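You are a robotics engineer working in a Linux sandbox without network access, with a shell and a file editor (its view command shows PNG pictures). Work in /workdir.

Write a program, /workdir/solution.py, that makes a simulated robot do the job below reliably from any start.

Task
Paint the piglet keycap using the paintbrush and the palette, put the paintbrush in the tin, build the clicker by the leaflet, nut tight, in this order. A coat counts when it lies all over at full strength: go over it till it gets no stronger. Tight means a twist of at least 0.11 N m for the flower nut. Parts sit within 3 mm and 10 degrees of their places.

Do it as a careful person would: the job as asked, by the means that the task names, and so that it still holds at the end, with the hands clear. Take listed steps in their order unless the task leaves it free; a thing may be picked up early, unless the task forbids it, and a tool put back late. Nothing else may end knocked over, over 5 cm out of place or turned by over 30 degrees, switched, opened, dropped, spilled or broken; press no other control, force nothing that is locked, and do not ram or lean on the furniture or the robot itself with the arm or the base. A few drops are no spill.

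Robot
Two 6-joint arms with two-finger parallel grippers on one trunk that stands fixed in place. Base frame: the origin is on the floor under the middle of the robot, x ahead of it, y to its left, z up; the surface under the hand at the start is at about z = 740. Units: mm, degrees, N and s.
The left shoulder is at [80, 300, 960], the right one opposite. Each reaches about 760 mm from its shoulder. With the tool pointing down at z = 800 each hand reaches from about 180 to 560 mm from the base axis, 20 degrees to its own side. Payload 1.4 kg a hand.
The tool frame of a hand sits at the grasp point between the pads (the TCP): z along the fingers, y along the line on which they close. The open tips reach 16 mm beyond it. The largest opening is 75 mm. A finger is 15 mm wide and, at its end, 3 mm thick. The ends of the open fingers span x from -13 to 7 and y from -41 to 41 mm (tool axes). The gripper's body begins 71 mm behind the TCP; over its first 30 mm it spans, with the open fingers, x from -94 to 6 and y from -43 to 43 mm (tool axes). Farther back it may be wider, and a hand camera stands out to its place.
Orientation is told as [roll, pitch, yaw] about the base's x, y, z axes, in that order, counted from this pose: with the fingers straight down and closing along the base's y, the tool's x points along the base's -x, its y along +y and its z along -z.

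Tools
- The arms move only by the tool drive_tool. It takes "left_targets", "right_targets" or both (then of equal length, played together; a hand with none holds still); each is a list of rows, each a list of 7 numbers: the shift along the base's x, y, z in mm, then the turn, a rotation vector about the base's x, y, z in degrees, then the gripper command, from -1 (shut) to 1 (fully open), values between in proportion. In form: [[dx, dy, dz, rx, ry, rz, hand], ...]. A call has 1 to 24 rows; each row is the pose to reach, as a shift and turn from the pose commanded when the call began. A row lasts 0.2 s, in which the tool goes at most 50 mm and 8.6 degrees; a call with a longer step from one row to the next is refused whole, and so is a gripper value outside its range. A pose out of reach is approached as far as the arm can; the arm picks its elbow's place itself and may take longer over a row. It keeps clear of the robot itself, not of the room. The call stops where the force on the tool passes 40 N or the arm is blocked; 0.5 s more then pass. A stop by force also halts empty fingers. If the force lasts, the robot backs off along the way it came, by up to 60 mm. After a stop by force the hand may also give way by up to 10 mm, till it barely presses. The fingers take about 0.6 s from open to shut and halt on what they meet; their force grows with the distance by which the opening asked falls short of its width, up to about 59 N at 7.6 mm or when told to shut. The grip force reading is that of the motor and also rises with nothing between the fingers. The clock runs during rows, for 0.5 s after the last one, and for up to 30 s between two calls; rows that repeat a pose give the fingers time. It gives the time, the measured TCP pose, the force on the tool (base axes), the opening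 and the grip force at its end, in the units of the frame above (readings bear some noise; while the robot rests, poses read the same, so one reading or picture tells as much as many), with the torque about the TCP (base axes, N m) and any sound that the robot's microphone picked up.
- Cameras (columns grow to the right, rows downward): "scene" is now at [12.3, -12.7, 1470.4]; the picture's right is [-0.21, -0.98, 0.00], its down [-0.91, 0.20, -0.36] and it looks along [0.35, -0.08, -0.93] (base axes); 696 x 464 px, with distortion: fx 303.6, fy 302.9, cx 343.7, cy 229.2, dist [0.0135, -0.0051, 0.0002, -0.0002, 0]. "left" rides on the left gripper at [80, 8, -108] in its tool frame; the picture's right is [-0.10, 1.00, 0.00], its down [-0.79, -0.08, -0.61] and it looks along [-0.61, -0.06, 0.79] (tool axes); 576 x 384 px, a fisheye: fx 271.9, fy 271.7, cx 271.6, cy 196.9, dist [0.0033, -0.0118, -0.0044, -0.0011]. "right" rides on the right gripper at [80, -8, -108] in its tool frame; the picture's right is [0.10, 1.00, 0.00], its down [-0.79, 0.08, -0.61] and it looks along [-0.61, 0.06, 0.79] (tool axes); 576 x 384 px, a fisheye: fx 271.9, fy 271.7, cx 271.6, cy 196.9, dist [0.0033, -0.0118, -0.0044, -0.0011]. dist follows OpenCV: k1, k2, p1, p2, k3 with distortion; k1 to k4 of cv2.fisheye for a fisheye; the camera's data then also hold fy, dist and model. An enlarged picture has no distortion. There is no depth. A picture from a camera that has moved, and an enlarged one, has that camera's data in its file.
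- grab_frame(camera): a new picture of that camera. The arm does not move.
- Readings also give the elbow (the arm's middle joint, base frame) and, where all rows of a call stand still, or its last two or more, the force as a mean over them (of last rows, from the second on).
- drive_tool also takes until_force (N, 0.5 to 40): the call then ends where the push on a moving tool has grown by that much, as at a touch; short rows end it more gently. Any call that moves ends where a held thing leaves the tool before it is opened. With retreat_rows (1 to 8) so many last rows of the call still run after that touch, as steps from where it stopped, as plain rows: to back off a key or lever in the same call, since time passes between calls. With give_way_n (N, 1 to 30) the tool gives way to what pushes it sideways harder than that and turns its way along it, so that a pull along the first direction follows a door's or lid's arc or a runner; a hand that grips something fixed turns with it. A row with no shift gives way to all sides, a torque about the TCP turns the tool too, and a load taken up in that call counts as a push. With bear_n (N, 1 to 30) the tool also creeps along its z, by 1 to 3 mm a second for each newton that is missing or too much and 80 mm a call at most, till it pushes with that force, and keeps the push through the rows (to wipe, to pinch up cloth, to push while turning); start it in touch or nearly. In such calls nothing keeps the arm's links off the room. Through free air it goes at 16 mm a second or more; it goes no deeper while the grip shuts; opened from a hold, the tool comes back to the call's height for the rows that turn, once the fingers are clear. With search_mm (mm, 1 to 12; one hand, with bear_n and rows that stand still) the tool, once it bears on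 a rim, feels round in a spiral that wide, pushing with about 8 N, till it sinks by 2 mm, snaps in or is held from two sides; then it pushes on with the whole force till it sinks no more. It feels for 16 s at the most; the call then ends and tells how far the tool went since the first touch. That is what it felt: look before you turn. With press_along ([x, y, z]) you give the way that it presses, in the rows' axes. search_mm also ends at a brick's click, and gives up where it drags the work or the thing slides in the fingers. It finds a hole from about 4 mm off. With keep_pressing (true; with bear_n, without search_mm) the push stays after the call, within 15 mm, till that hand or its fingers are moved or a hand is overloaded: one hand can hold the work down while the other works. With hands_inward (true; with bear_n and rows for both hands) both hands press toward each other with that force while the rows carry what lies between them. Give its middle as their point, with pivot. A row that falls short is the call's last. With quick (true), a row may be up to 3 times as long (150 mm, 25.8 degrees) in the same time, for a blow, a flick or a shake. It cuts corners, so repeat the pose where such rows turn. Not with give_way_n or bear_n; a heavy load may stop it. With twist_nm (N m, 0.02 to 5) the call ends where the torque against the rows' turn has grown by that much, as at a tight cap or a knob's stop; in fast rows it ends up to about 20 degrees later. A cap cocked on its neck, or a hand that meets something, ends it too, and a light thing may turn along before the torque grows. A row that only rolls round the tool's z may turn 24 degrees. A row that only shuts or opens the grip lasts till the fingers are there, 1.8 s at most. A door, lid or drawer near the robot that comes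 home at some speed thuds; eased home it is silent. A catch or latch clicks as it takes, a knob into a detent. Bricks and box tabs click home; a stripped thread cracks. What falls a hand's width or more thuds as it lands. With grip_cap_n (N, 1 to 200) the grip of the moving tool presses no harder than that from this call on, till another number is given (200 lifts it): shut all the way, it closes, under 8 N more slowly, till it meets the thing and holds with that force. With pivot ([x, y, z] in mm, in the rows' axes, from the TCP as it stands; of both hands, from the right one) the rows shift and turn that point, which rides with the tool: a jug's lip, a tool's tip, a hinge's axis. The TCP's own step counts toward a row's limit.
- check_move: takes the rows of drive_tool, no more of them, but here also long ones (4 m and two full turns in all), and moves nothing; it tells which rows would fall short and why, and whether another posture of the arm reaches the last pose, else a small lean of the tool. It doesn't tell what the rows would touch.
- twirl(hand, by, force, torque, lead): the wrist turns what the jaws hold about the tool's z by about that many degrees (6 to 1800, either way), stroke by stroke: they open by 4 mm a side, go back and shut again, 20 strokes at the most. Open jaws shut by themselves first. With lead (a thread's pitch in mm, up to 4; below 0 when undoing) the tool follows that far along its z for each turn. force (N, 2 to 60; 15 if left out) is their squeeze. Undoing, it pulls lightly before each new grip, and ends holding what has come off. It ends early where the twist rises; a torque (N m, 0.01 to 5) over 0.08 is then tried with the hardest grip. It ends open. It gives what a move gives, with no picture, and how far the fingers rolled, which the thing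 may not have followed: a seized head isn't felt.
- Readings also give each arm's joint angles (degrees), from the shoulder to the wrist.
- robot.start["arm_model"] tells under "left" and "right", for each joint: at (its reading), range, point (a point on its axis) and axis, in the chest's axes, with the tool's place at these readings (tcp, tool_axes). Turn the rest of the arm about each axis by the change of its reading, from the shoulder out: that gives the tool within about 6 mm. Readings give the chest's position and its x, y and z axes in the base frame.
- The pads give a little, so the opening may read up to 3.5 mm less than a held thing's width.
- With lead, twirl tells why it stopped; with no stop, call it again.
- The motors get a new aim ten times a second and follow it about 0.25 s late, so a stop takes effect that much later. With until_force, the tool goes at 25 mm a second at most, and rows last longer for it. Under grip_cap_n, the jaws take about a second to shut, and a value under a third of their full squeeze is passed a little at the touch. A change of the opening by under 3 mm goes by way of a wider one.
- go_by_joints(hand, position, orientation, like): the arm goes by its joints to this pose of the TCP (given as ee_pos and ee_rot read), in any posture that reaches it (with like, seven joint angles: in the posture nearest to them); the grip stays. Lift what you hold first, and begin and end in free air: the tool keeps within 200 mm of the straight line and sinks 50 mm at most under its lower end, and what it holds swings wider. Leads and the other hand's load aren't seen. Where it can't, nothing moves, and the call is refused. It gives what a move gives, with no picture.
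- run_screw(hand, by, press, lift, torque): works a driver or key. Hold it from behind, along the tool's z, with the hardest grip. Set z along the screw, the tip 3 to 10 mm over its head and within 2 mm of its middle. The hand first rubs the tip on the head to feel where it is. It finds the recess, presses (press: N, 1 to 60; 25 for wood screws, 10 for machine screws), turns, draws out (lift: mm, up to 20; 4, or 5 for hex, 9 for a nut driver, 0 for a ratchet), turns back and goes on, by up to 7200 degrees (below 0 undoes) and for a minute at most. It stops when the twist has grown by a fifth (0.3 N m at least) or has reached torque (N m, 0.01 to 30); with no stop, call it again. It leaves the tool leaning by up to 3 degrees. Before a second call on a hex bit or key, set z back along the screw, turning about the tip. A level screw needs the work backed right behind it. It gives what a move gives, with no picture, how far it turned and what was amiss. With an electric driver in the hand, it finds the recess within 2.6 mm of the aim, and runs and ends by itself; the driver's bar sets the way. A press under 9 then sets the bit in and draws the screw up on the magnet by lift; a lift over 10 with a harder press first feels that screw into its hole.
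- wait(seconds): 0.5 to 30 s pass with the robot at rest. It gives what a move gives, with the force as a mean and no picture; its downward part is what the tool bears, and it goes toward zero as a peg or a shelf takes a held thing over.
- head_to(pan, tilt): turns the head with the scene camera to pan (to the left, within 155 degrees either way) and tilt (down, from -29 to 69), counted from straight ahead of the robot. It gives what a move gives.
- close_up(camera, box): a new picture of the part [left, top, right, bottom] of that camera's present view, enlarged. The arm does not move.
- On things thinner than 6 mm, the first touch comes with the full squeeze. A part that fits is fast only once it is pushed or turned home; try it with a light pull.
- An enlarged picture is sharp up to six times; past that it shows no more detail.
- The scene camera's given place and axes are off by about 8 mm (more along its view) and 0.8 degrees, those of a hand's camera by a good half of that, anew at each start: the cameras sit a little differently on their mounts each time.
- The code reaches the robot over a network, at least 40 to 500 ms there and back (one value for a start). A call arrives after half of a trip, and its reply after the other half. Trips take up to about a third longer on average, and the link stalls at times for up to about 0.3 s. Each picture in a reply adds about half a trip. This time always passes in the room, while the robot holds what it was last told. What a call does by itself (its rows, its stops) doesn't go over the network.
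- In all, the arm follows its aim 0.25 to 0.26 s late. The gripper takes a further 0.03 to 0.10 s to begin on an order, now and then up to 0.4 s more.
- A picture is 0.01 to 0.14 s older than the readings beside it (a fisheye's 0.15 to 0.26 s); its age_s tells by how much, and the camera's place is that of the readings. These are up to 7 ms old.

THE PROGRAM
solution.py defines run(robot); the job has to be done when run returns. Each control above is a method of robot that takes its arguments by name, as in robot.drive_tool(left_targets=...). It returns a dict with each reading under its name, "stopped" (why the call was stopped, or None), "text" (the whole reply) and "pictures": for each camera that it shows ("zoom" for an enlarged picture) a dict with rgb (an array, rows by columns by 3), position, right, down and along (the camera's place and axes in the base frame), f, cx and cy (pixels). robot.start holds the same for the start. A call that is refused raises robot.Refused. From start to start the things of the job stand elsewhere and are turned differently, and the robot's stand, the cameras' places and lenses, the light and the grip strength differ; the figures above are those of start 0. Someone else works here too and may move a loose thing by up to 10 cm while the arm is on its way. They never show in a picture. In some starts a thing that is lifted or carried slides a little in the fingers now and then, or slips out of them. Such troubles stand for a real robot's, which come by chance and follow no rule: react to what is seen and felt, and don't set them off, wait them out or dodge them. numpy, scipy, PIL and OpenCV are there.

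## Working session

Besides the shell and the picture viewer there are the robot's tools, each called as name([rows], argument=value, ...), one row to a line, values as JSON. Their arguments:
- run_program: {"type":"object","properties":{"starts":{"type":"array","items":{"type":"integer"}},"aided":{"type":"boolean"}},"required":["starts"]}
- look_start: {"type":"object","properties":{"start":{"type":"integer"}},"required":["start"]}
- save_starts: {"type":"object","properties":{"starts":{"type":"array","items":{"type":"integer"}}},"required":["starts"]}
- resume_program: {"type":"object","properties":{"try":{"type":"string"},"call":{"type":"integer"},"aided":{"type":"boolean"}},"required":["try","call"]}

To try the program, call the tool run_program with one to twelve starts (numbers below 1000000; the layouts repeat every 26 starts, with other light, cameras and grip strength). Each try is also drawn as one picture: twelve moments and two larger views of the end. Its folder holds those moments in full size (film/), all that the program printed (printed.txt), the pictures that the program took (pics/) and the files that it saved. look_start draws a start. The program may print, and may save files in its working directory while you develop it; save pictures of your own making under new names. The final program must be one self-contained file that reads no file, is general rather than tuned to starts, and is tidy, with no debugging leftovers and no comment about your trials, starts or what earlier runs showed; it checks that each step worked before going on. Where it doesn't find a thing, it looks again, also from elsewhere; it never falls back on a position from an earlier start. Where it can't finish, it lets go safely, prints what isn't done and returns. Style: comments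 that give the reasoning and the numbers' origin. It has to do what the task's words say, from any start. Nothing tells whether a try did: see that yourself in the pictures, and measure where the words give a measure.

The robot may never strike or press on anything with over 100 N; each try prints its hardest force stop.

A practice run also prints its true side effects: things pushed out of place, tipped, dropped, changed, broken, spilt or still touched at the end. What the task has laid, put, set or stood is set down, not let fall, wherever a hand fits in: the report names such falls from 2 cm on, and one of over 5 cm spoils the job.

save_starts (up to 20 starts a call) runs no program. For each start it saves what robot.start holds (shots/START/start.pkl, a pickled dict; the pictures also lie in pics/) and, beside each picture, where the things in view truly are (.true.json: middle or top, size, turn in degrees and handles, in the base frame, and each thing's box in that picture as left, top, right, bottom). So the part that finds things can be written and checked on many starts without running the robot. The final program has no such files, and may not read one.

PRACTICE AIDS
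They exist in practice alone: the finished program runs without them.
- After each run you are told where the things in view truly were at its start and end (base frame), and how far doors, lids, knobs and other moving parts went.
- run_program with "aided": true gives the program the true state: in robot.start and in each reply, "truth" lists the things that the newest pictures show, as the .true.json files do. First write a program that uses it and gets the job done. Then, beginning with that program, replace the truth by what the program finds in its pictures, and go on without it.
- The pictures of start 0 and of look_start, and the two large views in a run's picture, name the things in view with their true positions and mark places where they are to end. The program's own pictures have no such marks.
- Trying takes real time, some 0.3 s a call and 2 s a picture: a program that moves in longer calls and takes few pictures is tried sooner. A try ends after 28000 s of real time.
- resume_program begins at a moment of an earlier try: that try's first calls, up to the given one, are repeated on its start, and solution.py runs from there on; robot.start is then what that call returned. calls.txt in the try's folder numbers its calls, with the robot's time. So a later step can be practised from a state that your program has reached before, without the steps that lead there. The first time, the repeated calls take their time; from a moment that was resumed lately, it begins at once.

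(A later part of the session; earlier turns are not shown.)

```bash
cd /workdir/src; cat p6_handling.py
```

```text
# ---------------------------------------------------------------------------------------------
# Finding, picking up and setting down
# ---------------------------------------------------------------------------------------------

class Grasp(NamedTuple):
    """A way to hold a thing, in its frame: the tool's axis goes through (x, 0, height), and the
    lowest corner of the 13 mm wide fingertips lies at the height `tip`."""

    width: float
    height: float
    tip: float
    x: float = 0
    yaw: float = 0
    lean: float = 0

    @property
    def opening(self):
        return self.width + 18

    @property
    def drawback(self):
        """In mm of ease. Leaning the tool adds reach, but upright and in the middle is surest."""
        return abs(self.lean) / 5 + abs(self.x) / 20

    @functools.cache
    def pose(self):
        slant = np.radians(self.lean)
        beyond = (self.height - self.tip - 6.5 * abs(np.sin(slant))) / np.cos(slant)
        return (at(self.x, 0, self.height) @ rz(self.yaw) @ ry(self.lean) @ DOWN
                @ at(-0.6, 0, beyond - FINGER[0][0]))


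def grasps(width, height, tip, xs=(0,), yaws=(0, 180)):
    return [Grasp(width, height, tip, *way)
            for way in itertools.product(xs, yaws, (0, -15, 15, -30, 30, -42))]


QUARTERS = (0, 90, 180, 270)
GRASPS = {
    # The base is taken by its walls or, where there is no room for that, by a switch's housing.
    "base": grasps(48, 12, 7, (0, -25, 25)) + grasps(15.6, 24, 20, SWITCH_X[1:], QUARTERS),
    "cover": grasps(44, 4.5, 1, (17, -21, 55, -59, 85, -90)),
    "nut": grasps(25.5, 9, 3, yaws=range(0, 360, 36)),
    "brush": grasps(8.5, BRUSH_RADIUS, 0.8),
    **{animal: grasps(29, 7, 2, yaws=QUARTERS) for animal in CAPS},
}


def best_shared(first, second):
    """The highest sum of two scores for the same hand and grasp, and these."""
    return max(((first[key] + second[key], key) for key in first if key in second),
               default=(-np.inf, None))


@functools.cache
def footprint(length, width):
    return np.vstack([rounded(length, width, 1, 15), (0, 0, 0)]) + (0, 0, 5)


def stretch(side, tool):
    """In mm of ease: a stretched arm jumps farther when its joints come unstuck."""
    return max(0, 90 - inverse(side, tool)[2]) / 5


class Hands(Arms):

    def __init__(self, robot):
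        super().__init__(robot)
        self.grasps = {}        # hand: how it took its load
        self.table_top = None

    def survey(self):
        """Swing the arms out of the picture and find everything from the head."""
        rows = {side + "_targets": [[*map(float, share * self.shift_to(side, parked(side))), 0.85]
                                    for share in np.minimum(np.arange(1, 13) / 10, 1)]
                for side in SIDE}
        self.openings = {side: 1.85 * OPEN / 2 for side in SIDE}
        self.call("drive_tool", **rows)
        self.call("head_to", pan=0, tilt=62)
        wide = self.picture("scene")
        self.scene_given = wide.given
        for names in (["base"], ["cover"], ["leaflet"], ["tin"], ["palette"], ["brush"], ["nut"],
                      CAPS):
            self.lost.update(self.look_for("scene", names, wide=wide))
        if self.lifts.get("brush"):
            self.fixtures["rest"] = self.place("brush") @ at(-5, 0, -5), np.array([55, 20, 13.0])
        if "leaflet" in self.lifts:     # it stands at the back of the table, against the wall
            self.fixtures["wall"] = self.place("leaflet") @ at(300, 0, 0), np.array([100, 900, 900])
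        self.table_top = self.find_table(wide)

    def find_table(self, wide):
        """The part of the table that is 25 mm or more from its edge, as triangles."""
        rgb, points = wide.plan(inv(self.camera("scene")) @ at(*TABLE_MIDDLE, TABLE_Z),
                                TABLE_HALF, 5)
        inner = cv2.erode((wide.colours(rgb) == "table").astype(np.uint8), np.ones((11, 11)))
        patches = cv2.connectedComponents(inner)[1]
        largest = np.bincount(patches[inner > 0], minlength=2).argmax()
        things = [apply(self.place(name), self.kinds[name].corners()) for name in self.lifts]
        points = np.vstack([points[patches == largest] + (*TABLE_MIDDLE, 0), *things])
        return Delaunay(cv2.convexHull(points[:, :2].astype(np.float32))[:, 0])

    def vantages(self, side, point, height=110.0):
        """Free poses, best first, from which the hand's camera sees a point past the fingers."""
        room, found = self.room(side, alone=True, table=True), []
        heading = inverse(side, at(*point) @ DOWN)[0]
        for yaw, lean in itertools.product((0, -35, 35, -70, 70), (0, -15, -30)):
            tool = at(*point) @ rz(heading + yaw) @ ry(lean) @ DOWN @ up(-height)
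            ease = room.ease(tool)
            if ease > 5:
                found.append((min(ease, 30) + lean / 2 - abs(yaw) / 20, tool))
        return [tool for _, tool in sorted(found, key=lambda entry: -entry[0])]

    def calibrate(self, side):
        """Learn the arm's errors from the large things: they show the table's plane and link the
        hand's camera to the head's."""
        self.find_fingers(side)
        names = [name for name in ("base", "cover", "palette") if name in self.lifts]
        names.sort(key=lambda name: norm(self.state[name][:2] - arm_root(side)[:2, 3]))
        for name in names[:2]:
            poses = self.vantages(side, self.place(name)[:3, 3], 130)
            if poses:
                other = max(poses, key=lambda tool: norm(gap(poses[0], tool)[3:]))
                for tool in (poses[0], other):
                    self.travel(side, tool)
                    if self.look_for(side, [name], self.state[name][:2], (170, 170)):
                        self.lost.add(name)
                    else:
                        self.lost.discard(name)
                    for near in names:
                        if near != name and self.in_view(side, near):
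                            self.look_at(side, near)
        self.park(side)
        self.log("calibrated", side, self.state[side, "offsets"], self.state[side, "mount"], self.state["scene"])  #D

    def in_view(self, eye, name):
        corners = apply(inv(self.camera(eye)) @ self.place(name), self.kinds[name].corners())
        return self.lenses[eye].shows(self.lenses[eye].project(corners)).mean() > 0.7

    def locate(self, name):
        """If a thing is lost, search for it from the head, and then from either hand."""
        if name not in self.lost:
            return
        for side in SIDE:
            self.park(side)
        missing = self.look_for("scene", [name])
        for y, x in itertools.product((120, -120, 340, -340), (310, 480)):
            side = "left" if y > 0 else "right"
            for tool in self.vantages(side, (x, y, TABLE_Z), 130)[:1] if missing else ():
                self.park(other_side(side))
                self.travel(side, tool)
                missing = self.look_for(side, [name], np.array([x, y]), (170, 170))
        if missing:
            raise Trouble(f"the {name} is nowhere to be seen")
        self.lost.remove(name)

    def confirm(self, side, name):
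        """Look at a thing with a hand's camera before acting on its place."""
        before = self.place(name)
        if not self.look_at(side, name) and self.look_for(side, [name], before[:2, 3], (140, 140)):
            self.lost.add(name)
            raise Trouble(f"the {name} is not where it was")
        if norm(gap(before, self.place(name))) > 15:
            raise Trouble(f"the {name} has been moved")

    def approach(self, side, tool):
        """Travel, after sending the other arm away if it is near."""
        other = other_side(side)
        if norm(self.tool(other)[:2, 3] - tool[:2, 3]) < 350:
            self.park(other)
        self.travel(side, tool)

    def come_down(self, side, name, pose, opening):
        """Lower the tool to a pose in a thing's frame, looking at the thing on the way."""
        def tool(height):
            return up(height) @ self.place(name) @ pose

        close = self.kinds[name].size[2] + 8 - apply(pose, finger_solids(opening)[0])[:, 2].min()
        self.open_to(side, opening)
        self.approach(side, tool(max(close, 50)))
        self.confirm(side, name)
        self.move(side, tool(close), 10.0)
        self.confirm(side, name)
        self.settle(side, tool(close), 1.2)
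        self.move(side, tool(0), 4.0)
        self.log("at grasp", side, name, to_six(pose @ DOWN), gap(tool(0), self.tool(side)))  #D

    def grip(self, side, name, grasp):
        self.come_down(side, name, grasp.pose(), grasp.opening)
        self.open_to(side, SHUT)
        if abs(self.width(side) - grasp.width + 0.7) > 3:       # the pads give by 0.7 mm
            raise Trouble(f"the {side} hand did not get hold of the {name}")

    def pick(self, side, name, grasp):
        self.grip(side, name, grasp)
        # The fingers have drawn the thing to their middle and turned it parallel to them.
        hold = inv(self.tool(side)) @ self.place(name)
        hold[1, 3], hold[:3, :3] = 0, inv(grasp.pose())[:3, :3]
        self.loads[side], self.grasps[side] = (name, inv(self.mount(side)) @ hold), grasp
        self.grip_widths[side] = self.width(side)
        del self.lifts[name]
        self.rise(side, 35, 8.0)
        self.leaflet_margin = LEAFLET_MARGIN
        self.look_in_hand(side)

    def look_in_hand(self, side):
        """Measure how the load sits in the fingers, where it may have slid; the picture."""
        name, guess = self.loads[side]
        if name == "brush":
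            return self.look_at_brush(side)
        kind, screens = self.kinds[name], self.screens(side, False)
        view = self.picture(side, apply(guess, kind.corners()), 14)
        spread = np.array([2, 2, 2, 3, 3, 3])
        fit = Fit(view, kind.shape, guess, spread, 3, screens)
        if fit.share < 0.6:
            turns = kind.others if name == "nut" else [turn(inv(self.hold(side))[:3, 1] * angle)
                                                       for angle in (0, -12, 12)]
            slide = inv(self.hold(side))[:3, 0]
            fit = max([fit] + [Fit(view, kind.shape, guess @ at(*(x * slide)) @ turned,
                                   3 * spread, 5, screens)
                               for x in (0, -6, 6) for turned in turns], key=lambda fit: fit.share)
        self.log("in hand", side, name, f"{fit.share:.2f} {fit.count}", gap(guess, fit.pose), np.sqrt(np.diag(fit.covariance)), to_six(inv(DOWN) @ self.mount(side) @ fit.pose), fit=fit)  #D
        if fit.share >= 0.5:
            self.loads[side] = name, fit.pose
        return view

    def look_at_brush(self, side):
        """The camera faces the brush square on: the ferrule's near end shows how far it has
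        slid, and the far end how far it has swung about the grip. Whether the tuft is wet."""
        def moved(change):
            return guess @ grip @ ry(change[1]) @ at(change[0], 0, 0) @ inv(grip)

        def misses(change):
            """In mm at the brush; what the picture does not show stays as it was."""
            marks = apply(moved(change), FERRULE)
            return np.hstack([0.05 * change] + [np.cross(mark, unit(end))
                                                for mark, end in zip(marks, ends) if end is not None])

        guess, grip = self.loads[side][1], at(self.grasps[side].x, 0, BRUSH_RADIUS)
        view = self.picture(side, apply(guess, FERRULE), 22)
        ends = ferrule_ends(view, guess)
        self.loads[side] = "brush", moved(least_squares(misses, (0.0, 0.0)).x)
        self.log("brush in hand", gap(guess, self.loads[side][1])[[0, 4]], *ferrule_ends.debug, apply(self.hold(side), (97, 0, 4.4)), view=view)  #D
        return ends[1] is not None

    def is_loose(self, side):
        """Whether the load has slid or turned so far that it had better be taken anew."""
        slip = gap(inv(self.grasps[side].pose()), self.hold(side))
        if self.loads[side][0] == "brush":
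            return abs(slip[0]) > 15 or norm(slip[3:]) > 15
        return slip[2] < -5 or norm(slip[3:5]) > 12

    def carrying(self, side, pose):
        """The tool's pose that puts its load at `pose`."""
        return pose @ inv(self.hold(side))

    def load_pose(self, side):
        return self.tool(side) @ self.hold(side)

    def easiest(self, side, choices, ignore=(), via=up(0)):
        """Of (drawback, pose) choices for a load, the one that the arm comes down to best.

        via: a further pose that the load takes on the way, in the frame of the last.
        """
        room, best = self.room(side, self.grasps[side].opening, ignore, alone=True), (-np.inf, None)
        for drawback, pose in choices:
            tool = self.carrying(side, pose)
            if 20 - drawback > best[0]:
                ease = room.ease(tool, up(30) @ tool, self.carrying(side, pose @ via))
                score = min(ease, 20) - drawback - stretch(side, tool)
                if ease > 0 and score > best[0]:
                    best = score, pose
        if best[1] is None:
            raise Trouble(f"the {side} hand cannot take the {self.loads[side][0]} to its place")
        self.log("easiest", side, best[0], to_six(best[1]))  #D
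        return best[1]

    def release(self, side):
        del self.loads[side]
        self.open_to(side, self.grasps[side].opening)
        self.rise(side, 35)

    def put_down(self, side, pose):
        name, _ = self.loads[side]
        self.approach(side, self.carrying(side, up(15) @ pose))
        self.look_in_hand(side)
        self.settle(side, self.carrying(side, up(15) @ pose), 3)
        self.move(side, self.carrying(side, up(-1) @ pose), 4.0)
        self.note_place(name, self.load_pose(side), 0.0, (1.5, 1.5, 3))
        self.release(side)
        self.confirm(side, name)

    def put_aside(self, side):
        name, _ = self.loads[side]
        here = self.load_pose(side)
        spots = self.free_spots(name, here[:2, 3], yaw_of(here) + np.r_[0, -45, 45], 25)
        self.put_down(side, self.easiest(side, [(rank / 30, spot) for rank, spot
                                                in enumerate(itertools.islice(spots, 900))]))

    def is_free(self, name, pose, margin, overhang=False):
        """Whether a thing at `pose` would lie on the table with `margin` round it."""
        points = apply(pose, footprint(*self.kinds[name].size[:2]))
        balls = np.c_[points, np.full(len(points), margin)]
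        return (self.table_top.find_simplex(points[-1 if overhang else 0:, :2]).min() >= 0
                and all(box_distances(box, balls).min() > 0 for box in self.boxes((name,))))

    def free_spots(self, name, near, yaws, margin):
        """Free places for a thing, nearest to `near` first."""
        grid = np.mgrid[240:560:20, -360:460:20].reshape(2, -1).T
        spots = (on_table(x, y, yaw) for x, y in grid[norm(grid - near).argsort()] for yaw in yaws)
        return (spot for spot in spots if self.is_free(name, spot, margin))

    def grasp_scores(self, name, pose, keys=None, ignore=()):
        """For each hand and grasp that can hold a thing at `pose`: how well."""
        scores, rooms = {}, {}
        if name == "brush" and self.lifts.get(name):
            ignore = ("rest",)      # the fingers fit between its two forks
        for side, grasp in itertools.product(SIDE, GRASPS[name]) if keys is None else keys:
            if (side, grasp.width) not in rooms:
                rooms[side, grasp.width] = self.room(side, grasp.opening, (name, *ignore),
                                                     alone=True)
            tool = pose @ grasp.pose()
            ease = rooms[side, grasp.width].ease(tool, up(45) @ tool)
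            if ease > 0 and pose[2, 3] + grasp.tip > TABLE_Z:
                scores[side, grasp] = min(ease, 15) - grasp.drawback - stretch(side, tool)
        return scores

    def relay_spot(self, name, here, wanted):
        """Where a thing is best laid so that it can be taken as wanted: score, spot and grasp."""
        keys = [key for scores in (here, wanted) for key in sorted(scores, key=scores.get)[-6:]]
        best = (-np.inf, None, None)
        spots = self.free_spots(name, self.state[name][:2], range(0, 360, 30), 25)
        for spot in itertools.islice(spots, 2500):
            there = {key: min(score + key[1].drawback - 12, 0)
                     for key, score in self.grasp_scores(name, spot, keys).items()}
            (first, key), (second, _) = best_shared(here, there), best_shared(there, wanted)
            if first + second > best[0]:
                best = first + second, spot, key
            if best[0] > max(here.values()) + max(wanted.values()) - 2:
                break
        return best

    def rake_plans(self, name):
        """Ways to draw a thing nearer with the fingertips behind it: a score, the hand, its
        opening, and the tool's first pose and the pull in the thing's frame."""
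        kind, place = self.kinds[name], self.place(name)
        for side, yaw, lean, way in itertools.product(
                sorted(SIDE.keys() - self.loads), QUARTERS if kind.size[0] > 100 else
                range(0, 360, 30), (-15, -30, -42, -50), (80, 50)):
            length, width, height = np.ptp(apply(rz(-yaw), kind.corners()), axis=0)
            opening = min(width / 3, 60)
            behind = length / 2 + 9 + min(height, BASE_TOP) * np.tan(np.radians(-lean))
            start = rz(yaw) @ Grasp(0, 2, 2, behind, 0, lean).pose()
            pull = rz(yaw) @ at(-way, 0, 0) @ rz(-yaw)
            ease = self.room(side, opening, (name,), alone=True).ease(
                place @ start, up(45) @ place @ start, place @ pull @ start)
            if ease > 0 and self.is_free(name, place @ pull, 3, overhang=True):
                after = max(self.grasp_scores(name, place @ pull).values(), default=-20)
                yield min(ease, 10) + lean / 10 + after, side, opening, start, pull

    def rake(self, name):
        """Draw a thing that no grasp reaches to where one does."""
        plans = list(self.rake_plans(name))
        if not plans:
            self.leaflet_margin = max(self.leaflet_margin - 5, 2)       # it may be what is in the way
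            raise Trouble(f"the {name} is out of reach")
        _, side, opening, start, pull = max(plans, key=lambda plan: plan[0])
        self.log("rake", side, name, max(plan[0] for plan in plans), to_six(start))  #D
        self.come_down(side, name, start, opening)
        self.move(side, self.place(name) @ pull @ start, 5.0)
        self.shift(side, shift_between(self.place(name) @ pull, self.place(name)) / 10)
        self.rise(side, 45)
        self.note_place(name, self.place(name) @ pull)
        if self.look_for(side, [name], self.state[name][:2], (140, 140)):
            self.lost.add(name)

    def ways_to_take(self, name, wanted=()):
        """The scores of the free hands' grasps for a thing as it lies."""
        self.locate(name)
        keys = [key for key in {*itertools.product(SIDE, GRASPS[name]), *wanted}
                if key[0] not in self.loads]
        return self.grasp_scores(name, self.place(name), sorted(keys))

    def fetch(self, name, wanted):
        """Have a thing in one of the hands and grasps that are scored in `wanted`; the hand.

        If none of them suits the way it lies or is held, it is first laid elsewhere.
        """
        for side in list(self.loads):
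            if self.loads[side][0] == name and self.is_loose(side):
                self.put_aside(side)
        held = {(side, self.grasps[side]): 0 for side in self.loads if self.loads[side][0] == name}
        for side, _ in held.keys() & wanted.keys():
            return side
        here = held or self.ways_to_take(name, wanted)
        if not here and name != "brush":
            self.rake(name)
            here = self.ways_to_take(name, wanted)
        if not here or not wanted:
            raise Trouble(f"the {name} or its place is out of reach")
        score, key = best_shared(here, wanted)
        # The ease that is worth laying a thing down. A brush on the table is hard to take.
        cost = 40 if name == "brush" else 12
        if score < max(here.values()) + max(wanted.values()) - cost:
            other, spot, first = self.relay_spot(name, here, wanted)
            self.log("relay", name, score, other, None if spot is None else to_six(spot), first)  #D
            if other - cost > score:
                if not held:
                    self.pick(first[0], name, first[1])
                self.put_down(first[0], spot)
                _, key = best_shared(self.grasp_scores(name, self.place(name), wanted), wanted)
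        if key is None:
            raise Trouble(f"no grasp takes the {name} to its place")
        self.pick(key[0], name, key[1])
        return key[0]
```

```bash
cd /workdir/src; cat p7_painting.py p5_motion.py
```

```text
# ---------------------------------------------------------------------------------------------
# Painting. The piglet's top is printed, so its four white walls take the paint. The left hand
# holds the cap up with one wall toward its own camera, which watches the coat grow.
# ---------------------------------------------------------------------------------------------

PAINTER, HOLDER = "right", "left"
# The brush is held like a pen, with its tip in the hand's picture. On its rest the fingers can
# reach round it; on the table they cannot.
PEN_GRASPS = {(PAINTER, Grasp(8.5, BRUSH_RADIUS, tip, 22, 180, 28)): -tip for tip in (-6.5, 0.8)}
WALL = at(-14.5, 0, CAP_HEIGHT / 2) @ ry(-90)       # x up the wall, y along it, z out of it
# The cap's pose, and the brush's roll on its wall, that leave the joints of both arms most room.
EASEL, BRUSH_ROLL = at(324, 65, 880) @ turn((-20, 35, 77)), 83.0
STAND_OFF = np.array([0.0, 0.0, 30.0])              # from here the brush casts no colour
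# The coat grows patch by patch, in two rows of four. It is measured as the rise of ln(red/green),
# which goes in small steps up to 0.08 and then leaps to about 0.16 at full strength.
PATCH_XS, PATCH_YS, FULL_COAT = (-3.3, 3.8), (-10.3, -3.5, 3.3, 9.6), 0.1
# The tuft paints what lies within 6 mm of it, and only while it slides: some 140 mm for a patch.
# Beyond the wall's end it would catch on the way back, so the strokes stay within the wall.
STROKE, STROKE_ENDS = 17.0, {-1: -10.0, 1: 9.0}
TIP = (BRUSH_TIP, 0, BRUSH_RADIUS)
TIN_FLOOR = 4.0


def pointing(tip, heading, dip):
    """The brush with its tip at `tip`, pointing along `heading` and down by `dip`."""
    return at(*tip) @ rz(heading) @ ry(dip) @ at(-BRUSH_TIP, 0, -BRUSH_RADIUS)


def is_wet(view, rgb):
    """Which pixels have the strong pink of the loaded tuft."""
    log = (np.log(rgb + 4) - np.log(TABLE_RGB + 4)) / view.saturation
    return (log[..., 0] - log[..., 1] > 0.45) & (log[..., 2] - log[..., 1] > 0)


class Painter(Hands):

    def __init__(self, robot):
        super().__init__(robot)
        self.bare_walls = set(QUARTERS)     # each by the yaw of the grasp that shows it
        self.bare_tint = None
        self.onlooker = None                # the holding hand's camera while nothing pushes it
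        self.brush_sent = None              # the pose that the painting hand was last sent to
        # For each way along the wall, how far ahead of the tuft the soft arm must send the tip.
        self.leads = {1: np.array([6.0, 2.0, -3.0]), -1: np.array([3.0, -3.5, -3.0])}
        self.dip_height = 3.0               # the tuft meets the pool's floor at about 7

    def dip(self):
        """Move the tuft about in the pink pool.

        A push of 4 N across its tip swings the brush in the fingers. So it goes in steeply,
        presses only just, and is moved the way that the fingers hold it best.
        """
        def pool(height=0.0):
            return at(*apply(self.place("palette"), (POOL_X, 0, height)))

        def tool(height, offset=up(0)):
            return self.carrying(PAINTER, pool(height) @ slant @ offset)

        self.locate("palette")
        ahead = at(-20, 0, 45)      # from here the hand's camera sees the palette
        slant = inv(pool()) @ self.easiest(
            PAINTER, [(abs(steep - 62) / 2 + abs(heading) / 40,
                       pool() @ pointing((0, 0, 0), heading, steep))
                      for steep in (62, 75, 48, 35) for heading in range(-180, 180, 15)],
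            ("palette",), ahead)
        self.travel(PAINTER, tool(10, ahead))
        self.confirm(PAINTER, "palette")
        self.look_in_hand(PAINTER)
        for _ in range(3):
            self.settle(PAINTER, tool(20), 2)
            self.move(PAINTER, tool(self.dip_height), 3.0)
            self.log("dipped at", apply(inv(self.place("palette")) @ self.load_pose(PAINTER), TIP))  #D
            self.trace(PAINTER, [tool(0)] + [tool(2, at(0, y, 0)) for y in (0, 4, 7, 0, -4, -7, 0)])
            self.rise(PAINTER, 50)
            if self.look_at_brush(PAINTER):
                return
            self.dip_height = max(self.dip_height - 1.5, -3)
        raise Trouble("the brush takes no paint")

    def wall(self):
        """The wall that is being painted, in the frame of the holding hand's camera."""
        return self.loads[HOLDER][1] @ rz(self.grasps[HOLDER].yaw) @ WALL

    def brushing(self, tip):
        """The tool's pose that puts the brush's tip at `tip` on the wall.

        The hand is turned as if the brush had not swung in it, since its joints have little room.
        """
        brush = self.onlooker @ self.wall() @ pointing(tip, BRUSH_ROLL, 90)
        tool = brush @ self.grasps[PAINTER].pose()
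        return at(*(apply(brush, TIP) - apply(tool @ self.hold(PAINTER), TIP))) @ tool

    def brush_along(self, path):
        tools = [self.brush_sent] + [self.brushing(tip) for tip in path]
        self.trace(PAINTER, tools)
        self.brush_sent = tools[-1]

    def tints(self):
        """ln(red/green) of the wall's patches."""
        view = self.look_in_hand(HOLDER)
        rgb, points = view.plan(self.wall() @ up(COAT), (7, 14), 0.2)
        tint = np.log((rgb[..., 0] * view.table[0] / TABLE_RGB[0] + 1)
                      / (rgb[..., 1] * view.table[1] / TABLE_RGB[1] + 1))
        return np.array([[tint[(np.abs(points[..., :2] - (x, y)) < 1).all(-1)].mean()
                          for y in PATCH_YS] for x in PATCH_XS])

    def find_tuft(self):
        """Where the tuft bears on the wall, or None if there is no paint on it."""
        view = self.picture(HOLDER, apply(self.loads[HOLDER][1], KINDS["piglet"].corners()), 14)
        rgb, points = view.plan(self.wall(), (24, 22), 0.25)
        # Farther up lies the cap's top with the pink snout.
        wet = (is_wet(view, rgb) & (points[..., 0] < 12)).astype(np.uint8)
        patches = cv2.connectedComponents(cv2.morphologyEx(wet, cv2.MORPH_OPEN, np.ones((7, 7))))[1]
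        sizes = np.bincount(patches.ravel(), minlength=2)[1:]
        self.log("tuft", sizes.max(), image=np.where((patches == sizes.argmax() + 1)[..., None], rgb * (0.6, 1, 0.6), rgb)[::-1])  #D
        if sizes.max() < 300:       # 20 square mm
            return None
        # The camera sees the tuft from behind, and its end is bent over by 1.5 mm.
        tuft = points[patches == sizes.argmax() + 1]
        end = tuft[:, 0].max()
        return np.array([end + 1.5, np.median(tuft[tuft[:, 0] > end - 3, 1])])

    def scrub(self, x, y):
        """Stroke to and fro along the wall, each stroke ending outward at (x, y).

        The errors of both arms add up to some mm, and through the joints' play they differ
        between the two ways. So each way has its lead, which is corrected by where the tuft is
        seen at the end. Gives how far off it was.
        """
        way = int(np.sign(y))
        end = (x, y, 0) + self.leads[way]
        middle, back = (end - (0, way * STROKE * share, 0) for share in (0.5, 1))
        self.brush_along([middle + (0, 0, z) for z in (16, 7, 0)] + [end, end]
                         + 3 * [middle, back, back, middle, end, end])
        tip = apply(inv(self.camera(HOLDER) @ self.wall()) @ self.load_pose(PAINTER), TIP)
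        tuft = self.find_tuft()
        self.brush_along([end + (0, 0, 15), STAND_OFF, STAND_OFF])
        self.log("scrub", x, y, "cmd", end, "tip", tip, "tuft", tuft)  #D
        miss = np.r_[np.clip((x, y) - (tip[:2] if tuft is None else tuft), -8, 8), 0]
        if tuft is None or abs(tuft[1]) > 14:       # beyond the end, it seems higher than it is
            miss[0] = 0
        elif abs(tuft[0]) < 6:
            # In the air the tip trails by up to 3 mm; a lag of 6 mm is a push of 1 to 2 N.
            miss[2] = max(tip[2] - 6, -14) - end[2]
        # Friction holds the tuft back now more, now less, so that is made up for only slowly.
        self.leads[way] += miss * (0.7, 0.35 if way * miss[1] > 0 else 0.6, 0.8)
        self.leads[-way] += miss * (0.2, 0.1, 0.4)
        return norm(miss)

    def take_aim(self):
        """Scrub the wall's middle till the strokes end where they should, either way."""
        misses = []
        for way in 3 * (1, -1):
            misses.append(self.scrub(0, 5 * way))
            if len(misses) > 1 and max(misses[-2:]) < 4:
                break

    def coat_wall(self):
        """Go over the wall, half by half, till neither gets stronger; whether it is then full."""
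        coat, idle, way = np.zeros((2, 4)), 0, -1
        for _ in range(30):
            # With the sheen, full patches have 0.8 of the median or more; the others 0.7 at most.
            share = 0.75 if idle < 5 else 0.7
            thin = coat < max(share * np.median(coat), FULL_COAT)
            if idle > (7 if thin.any() else 1):
                break
            halves = {-1: thin[:, :2], 1: thin[:, 2:]}
            way = way if halves[way].any() and not halves[-way].any() else -way
            lower, upper = halves[way].any(1).astype(int)
            self.scrub(2.0 * (upper - lower), STROKE_ENDS[way] + way * min(idle // 2, 2))
            seen = self.tints() - self.bare_tint
            idle = 0 if (seen - coat).max() > 0.01 else idle + 1
            coat = np.maximum(coat, seen)
            self.log("coat", *np.round(1000 * seen).astype(int), idle)  #D
        return not thin.any()

    def paint_wall(self):
        self.fetch("piglet", {(HOLDER, Grasp(29, 7, 2, 0, yaw, -15)): 0 for yaw in self.bare_walls})
        self.fetch("brush", PEN_GRASPS)
        self.make_way(HOLDER)
        self.dip()
        yaw = self.grasps[HOLDER].yaw
        self.travel(HOLDER, self.carrying(HOLDER, EASEL @ rz(-yaw)))
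        self.look_in_hand(HOLDER)
        self.onlooker = self.camera(HOLDER)
        self.travel(PAINTER, self.brushing(2 * STAND_OFF))
        self.look_in_hand(PAINTER)
        self.brush_sent = self.brushing(STAND_OFF)
        self.move(PAINTER, self.brush_sent, 8.0)
        if self.bare_tint is None:
            self.bare_tint = self.tints()
        self.take_aim()
        full = self.coat_wall()
        self.brush_along([STAND_OFF * share for share in (1.5, 2, 2.5, 2.5)])
        if not full:
            self.dip_height = max(self.dip_height - 1, -3)
            raise Trouble("the coat has stopped short of full strength")
        self.bare_walls.remove(yaw)
        self.kinds["piglet"] = cap_kind("piglet", set(QUARTERS) - self.bare_walls)

    def make_way(self, side):
        """Keep the cap out of the way between the palette and the wall."""
        if self.tool(side)[1, 3] < 160:
            self.travel(side, at(320, 230, 860) @ DOWN)

    def lay_brush_in_tin(self):
        self.fetch("brush", PEN_GRASPS)
        self.locate("tin")
        self.look_in_hand(PAINTER)
        # The tin is 242 by 62 mm inside, and the round brush may be rolled any way.
        choices = []
        for x, yaw, roll in itertools.product((0, -12, 12), (0, -6, 6, 180, 174, 186),
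                                              (0, -15, 15, -30, 30)):
            pose = (self.place("tin") @ at(x, 0, TIN_FLOOR + BRUSH_RADIUS) @ rz(yaw) @ rx(roll)
                    @ up(-BRUSH_RADIUS))
            fingers = apply(self.carrying(PAINTER, pose), np.vstack(finger_solids(26)))
            lift = max(0, TABLE_Z + TIN_FLOOR + 1 - fingers[:, 2].min())
            choices.append((abs(x) / 6 + 3 * (yaw % 180 != 0) + abs(roll) / 5, up(lift) @ pose))
        bed = inv(self.place("tin")) @ self.easiest(PAINTER, choices, ("tin",))
        self.approach(PAINTER, self.carrying(PAINTER, up(40) @ self.place("tin") @ bed))
        self.confirm(PAINTER, "tin")
        self.look_in_hand(PAINTER)
        self.settle(PAINTER, self.carrying(PAINTER, up(22) @ self.place("tin") @ bed), 2)
        self.move(PAINTER, self.carrying(PAINTER, self.place("tin") @ bed), 4.0)
        self.release(PAINTER)
        self.park(PAINTER)
        if not self.brush_is_in_tin():
            self.lost.add("brush")
            raise Trouble("the brush is not in the tin")

    def brush_is_in_tin(self):
        """Whether most of the red handle, 150 mm long, shows within the tin."""
        tin = inv(self.camera("scene")) @ self.place("tin")
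        view = self.picture("scene", apply(tin, KINDS["tin"].corners()))
        rgb, _ = view.plan(tin @ up(TIN_FLOOR + BRUSH_RADIUS), (122, 32), 1.0)
        length = np.isin(view.colours(rgb), REDS).any(1).sum()
        self.log("in tin", length, image=rgb)  #D
        return length > 100

# ---------------------------------------------------------------------------------------------
# Moving the arms clear of things
# ---------------------------------------------------------------------------------------------

# The hand as balls (x, y, z, radius in the tool's frame): the gripper's round body, its motor and
# the wrist about the roll axis, then the camera and its stalk.
HAND_BALLS = np.array(
    [(-44 + 34 * np.cos(a), 34 * np.sin(a), -78, 18) for a in np.radians(range(0, 360, 45))]
    + [(-44, 0, -118, 36), (-44, 0, -170, 42), (80, 0, -108, 24), (35, 0, -112, 14)])
# The plate that carries the shoulders (middle, half size), as the scene camera shows its edge.
PLATE = (at(0, 0, 860), np.array([155.0, 450.0, 45.0]))
OPEN, SHUT = 75.0, 0.0
LEAFLET_MARGIN = 12.0       # it is light and tips easily


def finger_balls(width):
    balls = []
    for z in (15.6, 9, 2, -6, -16, -28, -40, -53, -66):
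        rear, thick = (np.interp(-z, [-row[0] for row in FINGER], [row[k] for row in FINGER])
                       for k in (1, 2))
        balls += [(x, way * (width + thick) / 2, z - min(thick / 2, 1.5), thick / 2)
                  for x in np.linspace(rear, FINGER_FRONT, 3) for way in (1, -1)]
    return np.array(balls)


def box_distances(box, balls):
    """How far each ball is from a box; below nil inside it."""
    pose, half = box
    beyond = np.abs((balls[:, :3] - pose[:3, 3]) @ pose[:3, :3]) - half
    return norm(np.maximum(beyond, 0)) + np.minimum(beyond.max(1), 0) - balls[:, 3]


def arm_balls(side, q, hand):
    """The forearm, the wrist and the balls `hand`, in the base frame."""
    elbow, wrist, tool = arm_frames(side, q)
    links = np.vstack([np.linspace(elbow[:3, 3], wrist[:3, 3], 5), apply(wrist, (50, 0, -74))])
    return np.vstack([np.c_[links, np.full(6, 45)], np.c_[apply(tool, hand[:, :3]), hand[:, 3]]])


def whole_arm(side, q, width):
    return arm_balls(side, q, np.vstack([HAND_BALLS, finger_balls(width)[::5]]))


class Room:
    """What an arm must keep clear of, with a given opening and load."""

    def __init__(self, side, width, boxes, other_arm, load=None):
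        self.side, self.boxes, self.other_arm = side, boxes, other_arm
        self.hand = np.vstack([HAND_BALLS, finger_balls(width)])
        if load is not None:
            self.hand = np.vstack([self.hand, np.c_[load, np.zeros(len(load))]])

    def clearance(self, q):
        balls = arm_balls(self.side, q, self.hand)
        least = min(box_distances(box, balls).min() for box in self.boxes)
        # Only the fingers and their load come near the table.
        body = balls[:len(balls) - len(self.hand) + len(HAND_BALLS)]
        least = min(least, (body[:, 2] - body[:, 3]).min() - TABLE_Z)
        if self.other_arm is not None:
            apart = norm(balls[:, None, :3] - self.other_arm[:, :3])
            least = min(least, (apart - balls[:, 3:] - self.other_arm[:, 3]).min() - 15)
        return least

    def ease(self, *tools):
        """How well the arm can take up all these poses, in mm or degrees to spare."""
        postures = [inverse(self.side, tool) for tool in tools]
        least = min(joint_room(q) for q in postures) - 3        # the readings are off by this
        return least if least <= 0 else min(least, *(self.clearance(q) for q in postures))


class Arms(Senses):
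    """Moves by the true poses that Senses gives."""

    def __init__(self, robot):
        super().__init__(robot)
        self.openings = {side: OPEN for side in SIDE}
        self.fixtures = {"plate": PLATE}
        self.grip_widths = {}       # hand: the opening when it took its load
        self.lost = set()           # things to be searched for before they are used
        self.leaflet_margin = LEAFLET_MARGIN

    def box(self, name, pose=None):
        pose = self.place(name) if pose is None else pose
        if name == "leaflet":
            lean = np.degrees(np.arctan(LEAFLET_LEAN))
            return pose @ ry(lean) @ at(50, 0, 148), np.array([50, 210, 148]) + self.leaflet_margin
        size = self.kinds[name].size
        return pose @ up(size[2] / 2), size / 2

    def load_points(self, name, hold):
        """Points on the edges of a held thing's box, in the tool's frame."""
        length, width, height = self.kinds[name].size
        xs = np.linspace(-length / 2, length / 2, int(length / 20) + 2)
        return apply(hold, list(itertools.product(xs, (-width / 2, width / 2), (0, height))))

    def boxes(self, ignore=()):
        boxes = {**self.fixtures, **{name: self.box(name) for name in self.lifts}}
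        return [box for name, box in boxes.items() if name not in ignore]

    def room(self, side, width=None, ignore=(), load=None, alone=False, table=False):
        """load: a thing and its pose in the tool's frame. alone: the other arm will make way."""
        boxes = self.boxes(ignore)
        if table:
            boxes.append((up(TABLE_Z - 500), np.array([2000.0, 2000.0, 500.0])))
        other = other_side(side)
        other_arm = None if alone else whole_arm(other, self.joints(other), self.width(other))
        return Room(side, self.width(side) if width is None else width, boxes, other_arm,
                    None if load is None else self.load_points(*load))

    def drive(self, side, shifts, **options):
        """Play rows; a stop that was not asked for is trouble."""
        grip = 2 * self.openings[side] / OPEN - 1
        rows = [[*map(float, shift), float(grip)] for shift in shifts]
        stopped = self.call("drive_tool", **{side + "_targets": rows}, **options)["stopped"]
        if side in self.loads and self.width(side) < self.grip_widths[side] - 4:
            self.lose(side)
        if stopped and not options:
            raise Trouble(f"the {side} arm was stopped: {stopped}")
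        if "out of reach" in self.reading["text"]:      # the rows after that one are left out
            raise Trouble(f"the {side} arm has come to the end of its reach")
        return stopped

    def lose(self, side):
        name, _ = self.loads[side]
        self.note_place(name, self.camera(side) @ self.loads.pop(side)[1])
        self.lost.add(name)
        raise Trouble(f"the {name} slipped out of the {side} hand")

    def open_to(self, side, width):
        if width != self.openings[side]:
            self.openings[side] = min(width, OPEN)
            self.drive(side, np.zeros((2, 6)))

    def aim(self, side, tool):
        """What the motors read when the tool truly has this pose."""
        return forward(side, inverse(side, tool) - self.joint_error(side))

    def shift_to(self, side, tool):
        return shift_between(self.read(side), self.aim(side, tool))

    def trace(self, side, tools, **options):
        """Go through poses, a row each, from the first one, which is where the tool was sent."""
        start, *aims = (self.aim(side, tool) for tool in tools)
        return self.drive(side, [shift_between(start, aim) for aim in aims], **options)

    def rise(self, side, height, step=12.0):
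        self.shift(side, np.r_[0, 0, height, 0, 0, 0], step)

    def shift(self, side, shift, step=20.0, rest=2, **options):
        """Go in a straight line, `step` mm a row, and rest for the arm to catch up."""
        count = int(np.clip(max(norm(shift[:3]) / step, norm(shift[3:]) / 6) + 1, 1, 24 - rest))
        shares = np.minimum(np.arange(1, count + rest + 1) / count, 1)
        return self.drive(side, shares[:, None] * shift, **options)

    def move(self, side, tool, step=20.0, **options):
        return self.shift(side, self.shift_to(side, tool), step, **options)

    def settle(self, side, tool, within=1.0, tries=5):
        """Bring the tool to a pose within so many mm sideways and twice that in height.

        The joints stick and then jump by millimetres, but they lag alike each time they come
        down the same way. So each correction is made in a hop of 10 mm.
        """
        for attempt in range(tries):
            shift = self.shift_to(side, tool)
            miss = max(norm(shift[:2]), abs(shift[2]) / 2, 1.5 * norm(shift[3:]))
            if miss < within and attempt:
                return
            if miss > 10:
                self.shift(side, shift, 10.0)
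                continue
            share = 1.0 if miss > 1.5 else 0.7
            self.drive(side, [share * shift + (0, 0, hop, 0, 0, 0)
                              for hop in (10, 10, 7.5, 5, 2.5, 0, 0)])

    def route(self, side, goal, room):
        """Postures from here to the goal: as low as leaves 15 mm, drawn in if need be."""
        start, best = self.tool(side), None
        ends = [inverse(side, start), inverse(side, goal)]
        for inward, rise in itertools.product((0, 70, 150), (0, 15, 30, 50, 80, 130)):
            height = min(start[2, 3], goal[2, 3]) + rise
            corners = []
            for end, q in zip((start, goal), ends):
                back = apply(rz(q[0]), (-inward, 0, max(0, height - end[2, 3])))
                corners.append(inverse(side, at(*back) @ end))
            if min(map(joint_room, corners)) < min(0, *map(joint_room, ends)):
                continue
            legs = [self.leg(side, a, b) for a, b in
                    zip([ends[0], *corners], [*corners, ends[1]])]
            # The first and last legs need be no freer than their ends are.
            wanted = [min(15, room.clearance(ends[0]) - 1), 15, min(15, room.clearance(ends[1]) - 1)]
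            spare = min(room.clearance(q) - need for leg, need in zip(legs, wanted)
                        for q in np.linspace(leg[0], leg[-1], 2 * len(leg)))
            if best is None or spare > best[0]:
                best = spare, legs
            if spare >= 0:
                break
        self.log("route", side, inward, rise, best and best[0])  #D
        if best is None or best[0] < -9:
            raise Trouble(f"the {side} arm has no free way")
        # Each leg begins with its corner once more, so that the trailing arm does not cut it.
        return [q for leg in best[1] if np.abs(leg[0] - leg[-1]).max() > 0.01 for q in leg]

    @staticmethod
    def leg(side, start, end):
        """Even steps in the joints, within a row's 50 mm and 8.6 degrees."""
        tools = [forward(side, q) for q in np.linspace(start, end, 9)]
        steps = np.array([shift_between(a, b) for a, b in zip(tools, tools[1:])])
        count = int(8 * max(norm(steps[:, :3]).max() / 35, norm(steps[:, 3:]).max() / 7)) + 1
        return np.linspace(start, end, count + 1)

    def travel(self, side, goal):
        load = (self.loads[side][0], self.hold(side)) if side in self.loads else None
        postures = self.route(side, goal, self.room(side, load=load, table=True))
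        aims = [forward(side, q - self.joint_error(side)) for q in postures + postures[-1:]]
        start = self.read(side)
        for first in range(1, len(aims), 22):
            rows = aims[first:first + 22]
            self.drive(side, [shift_between(start, aim) for aim in rows])
            start = rows[-1]

    def park(self, side):
        if norm(self.shift_to(side, parked(side))[:3]) > 60:
            self.travel(side, parked(side))


def parked(side):
    """Swung out to its side, where the arm hides nothing and leaves the other one free."""
    return at(290, 530 * SIDE[side], 930) @ rz(45 * SIDE[side]) @ DOWN


def other_side(side):
    return "left" if side == "right" else "right"
```

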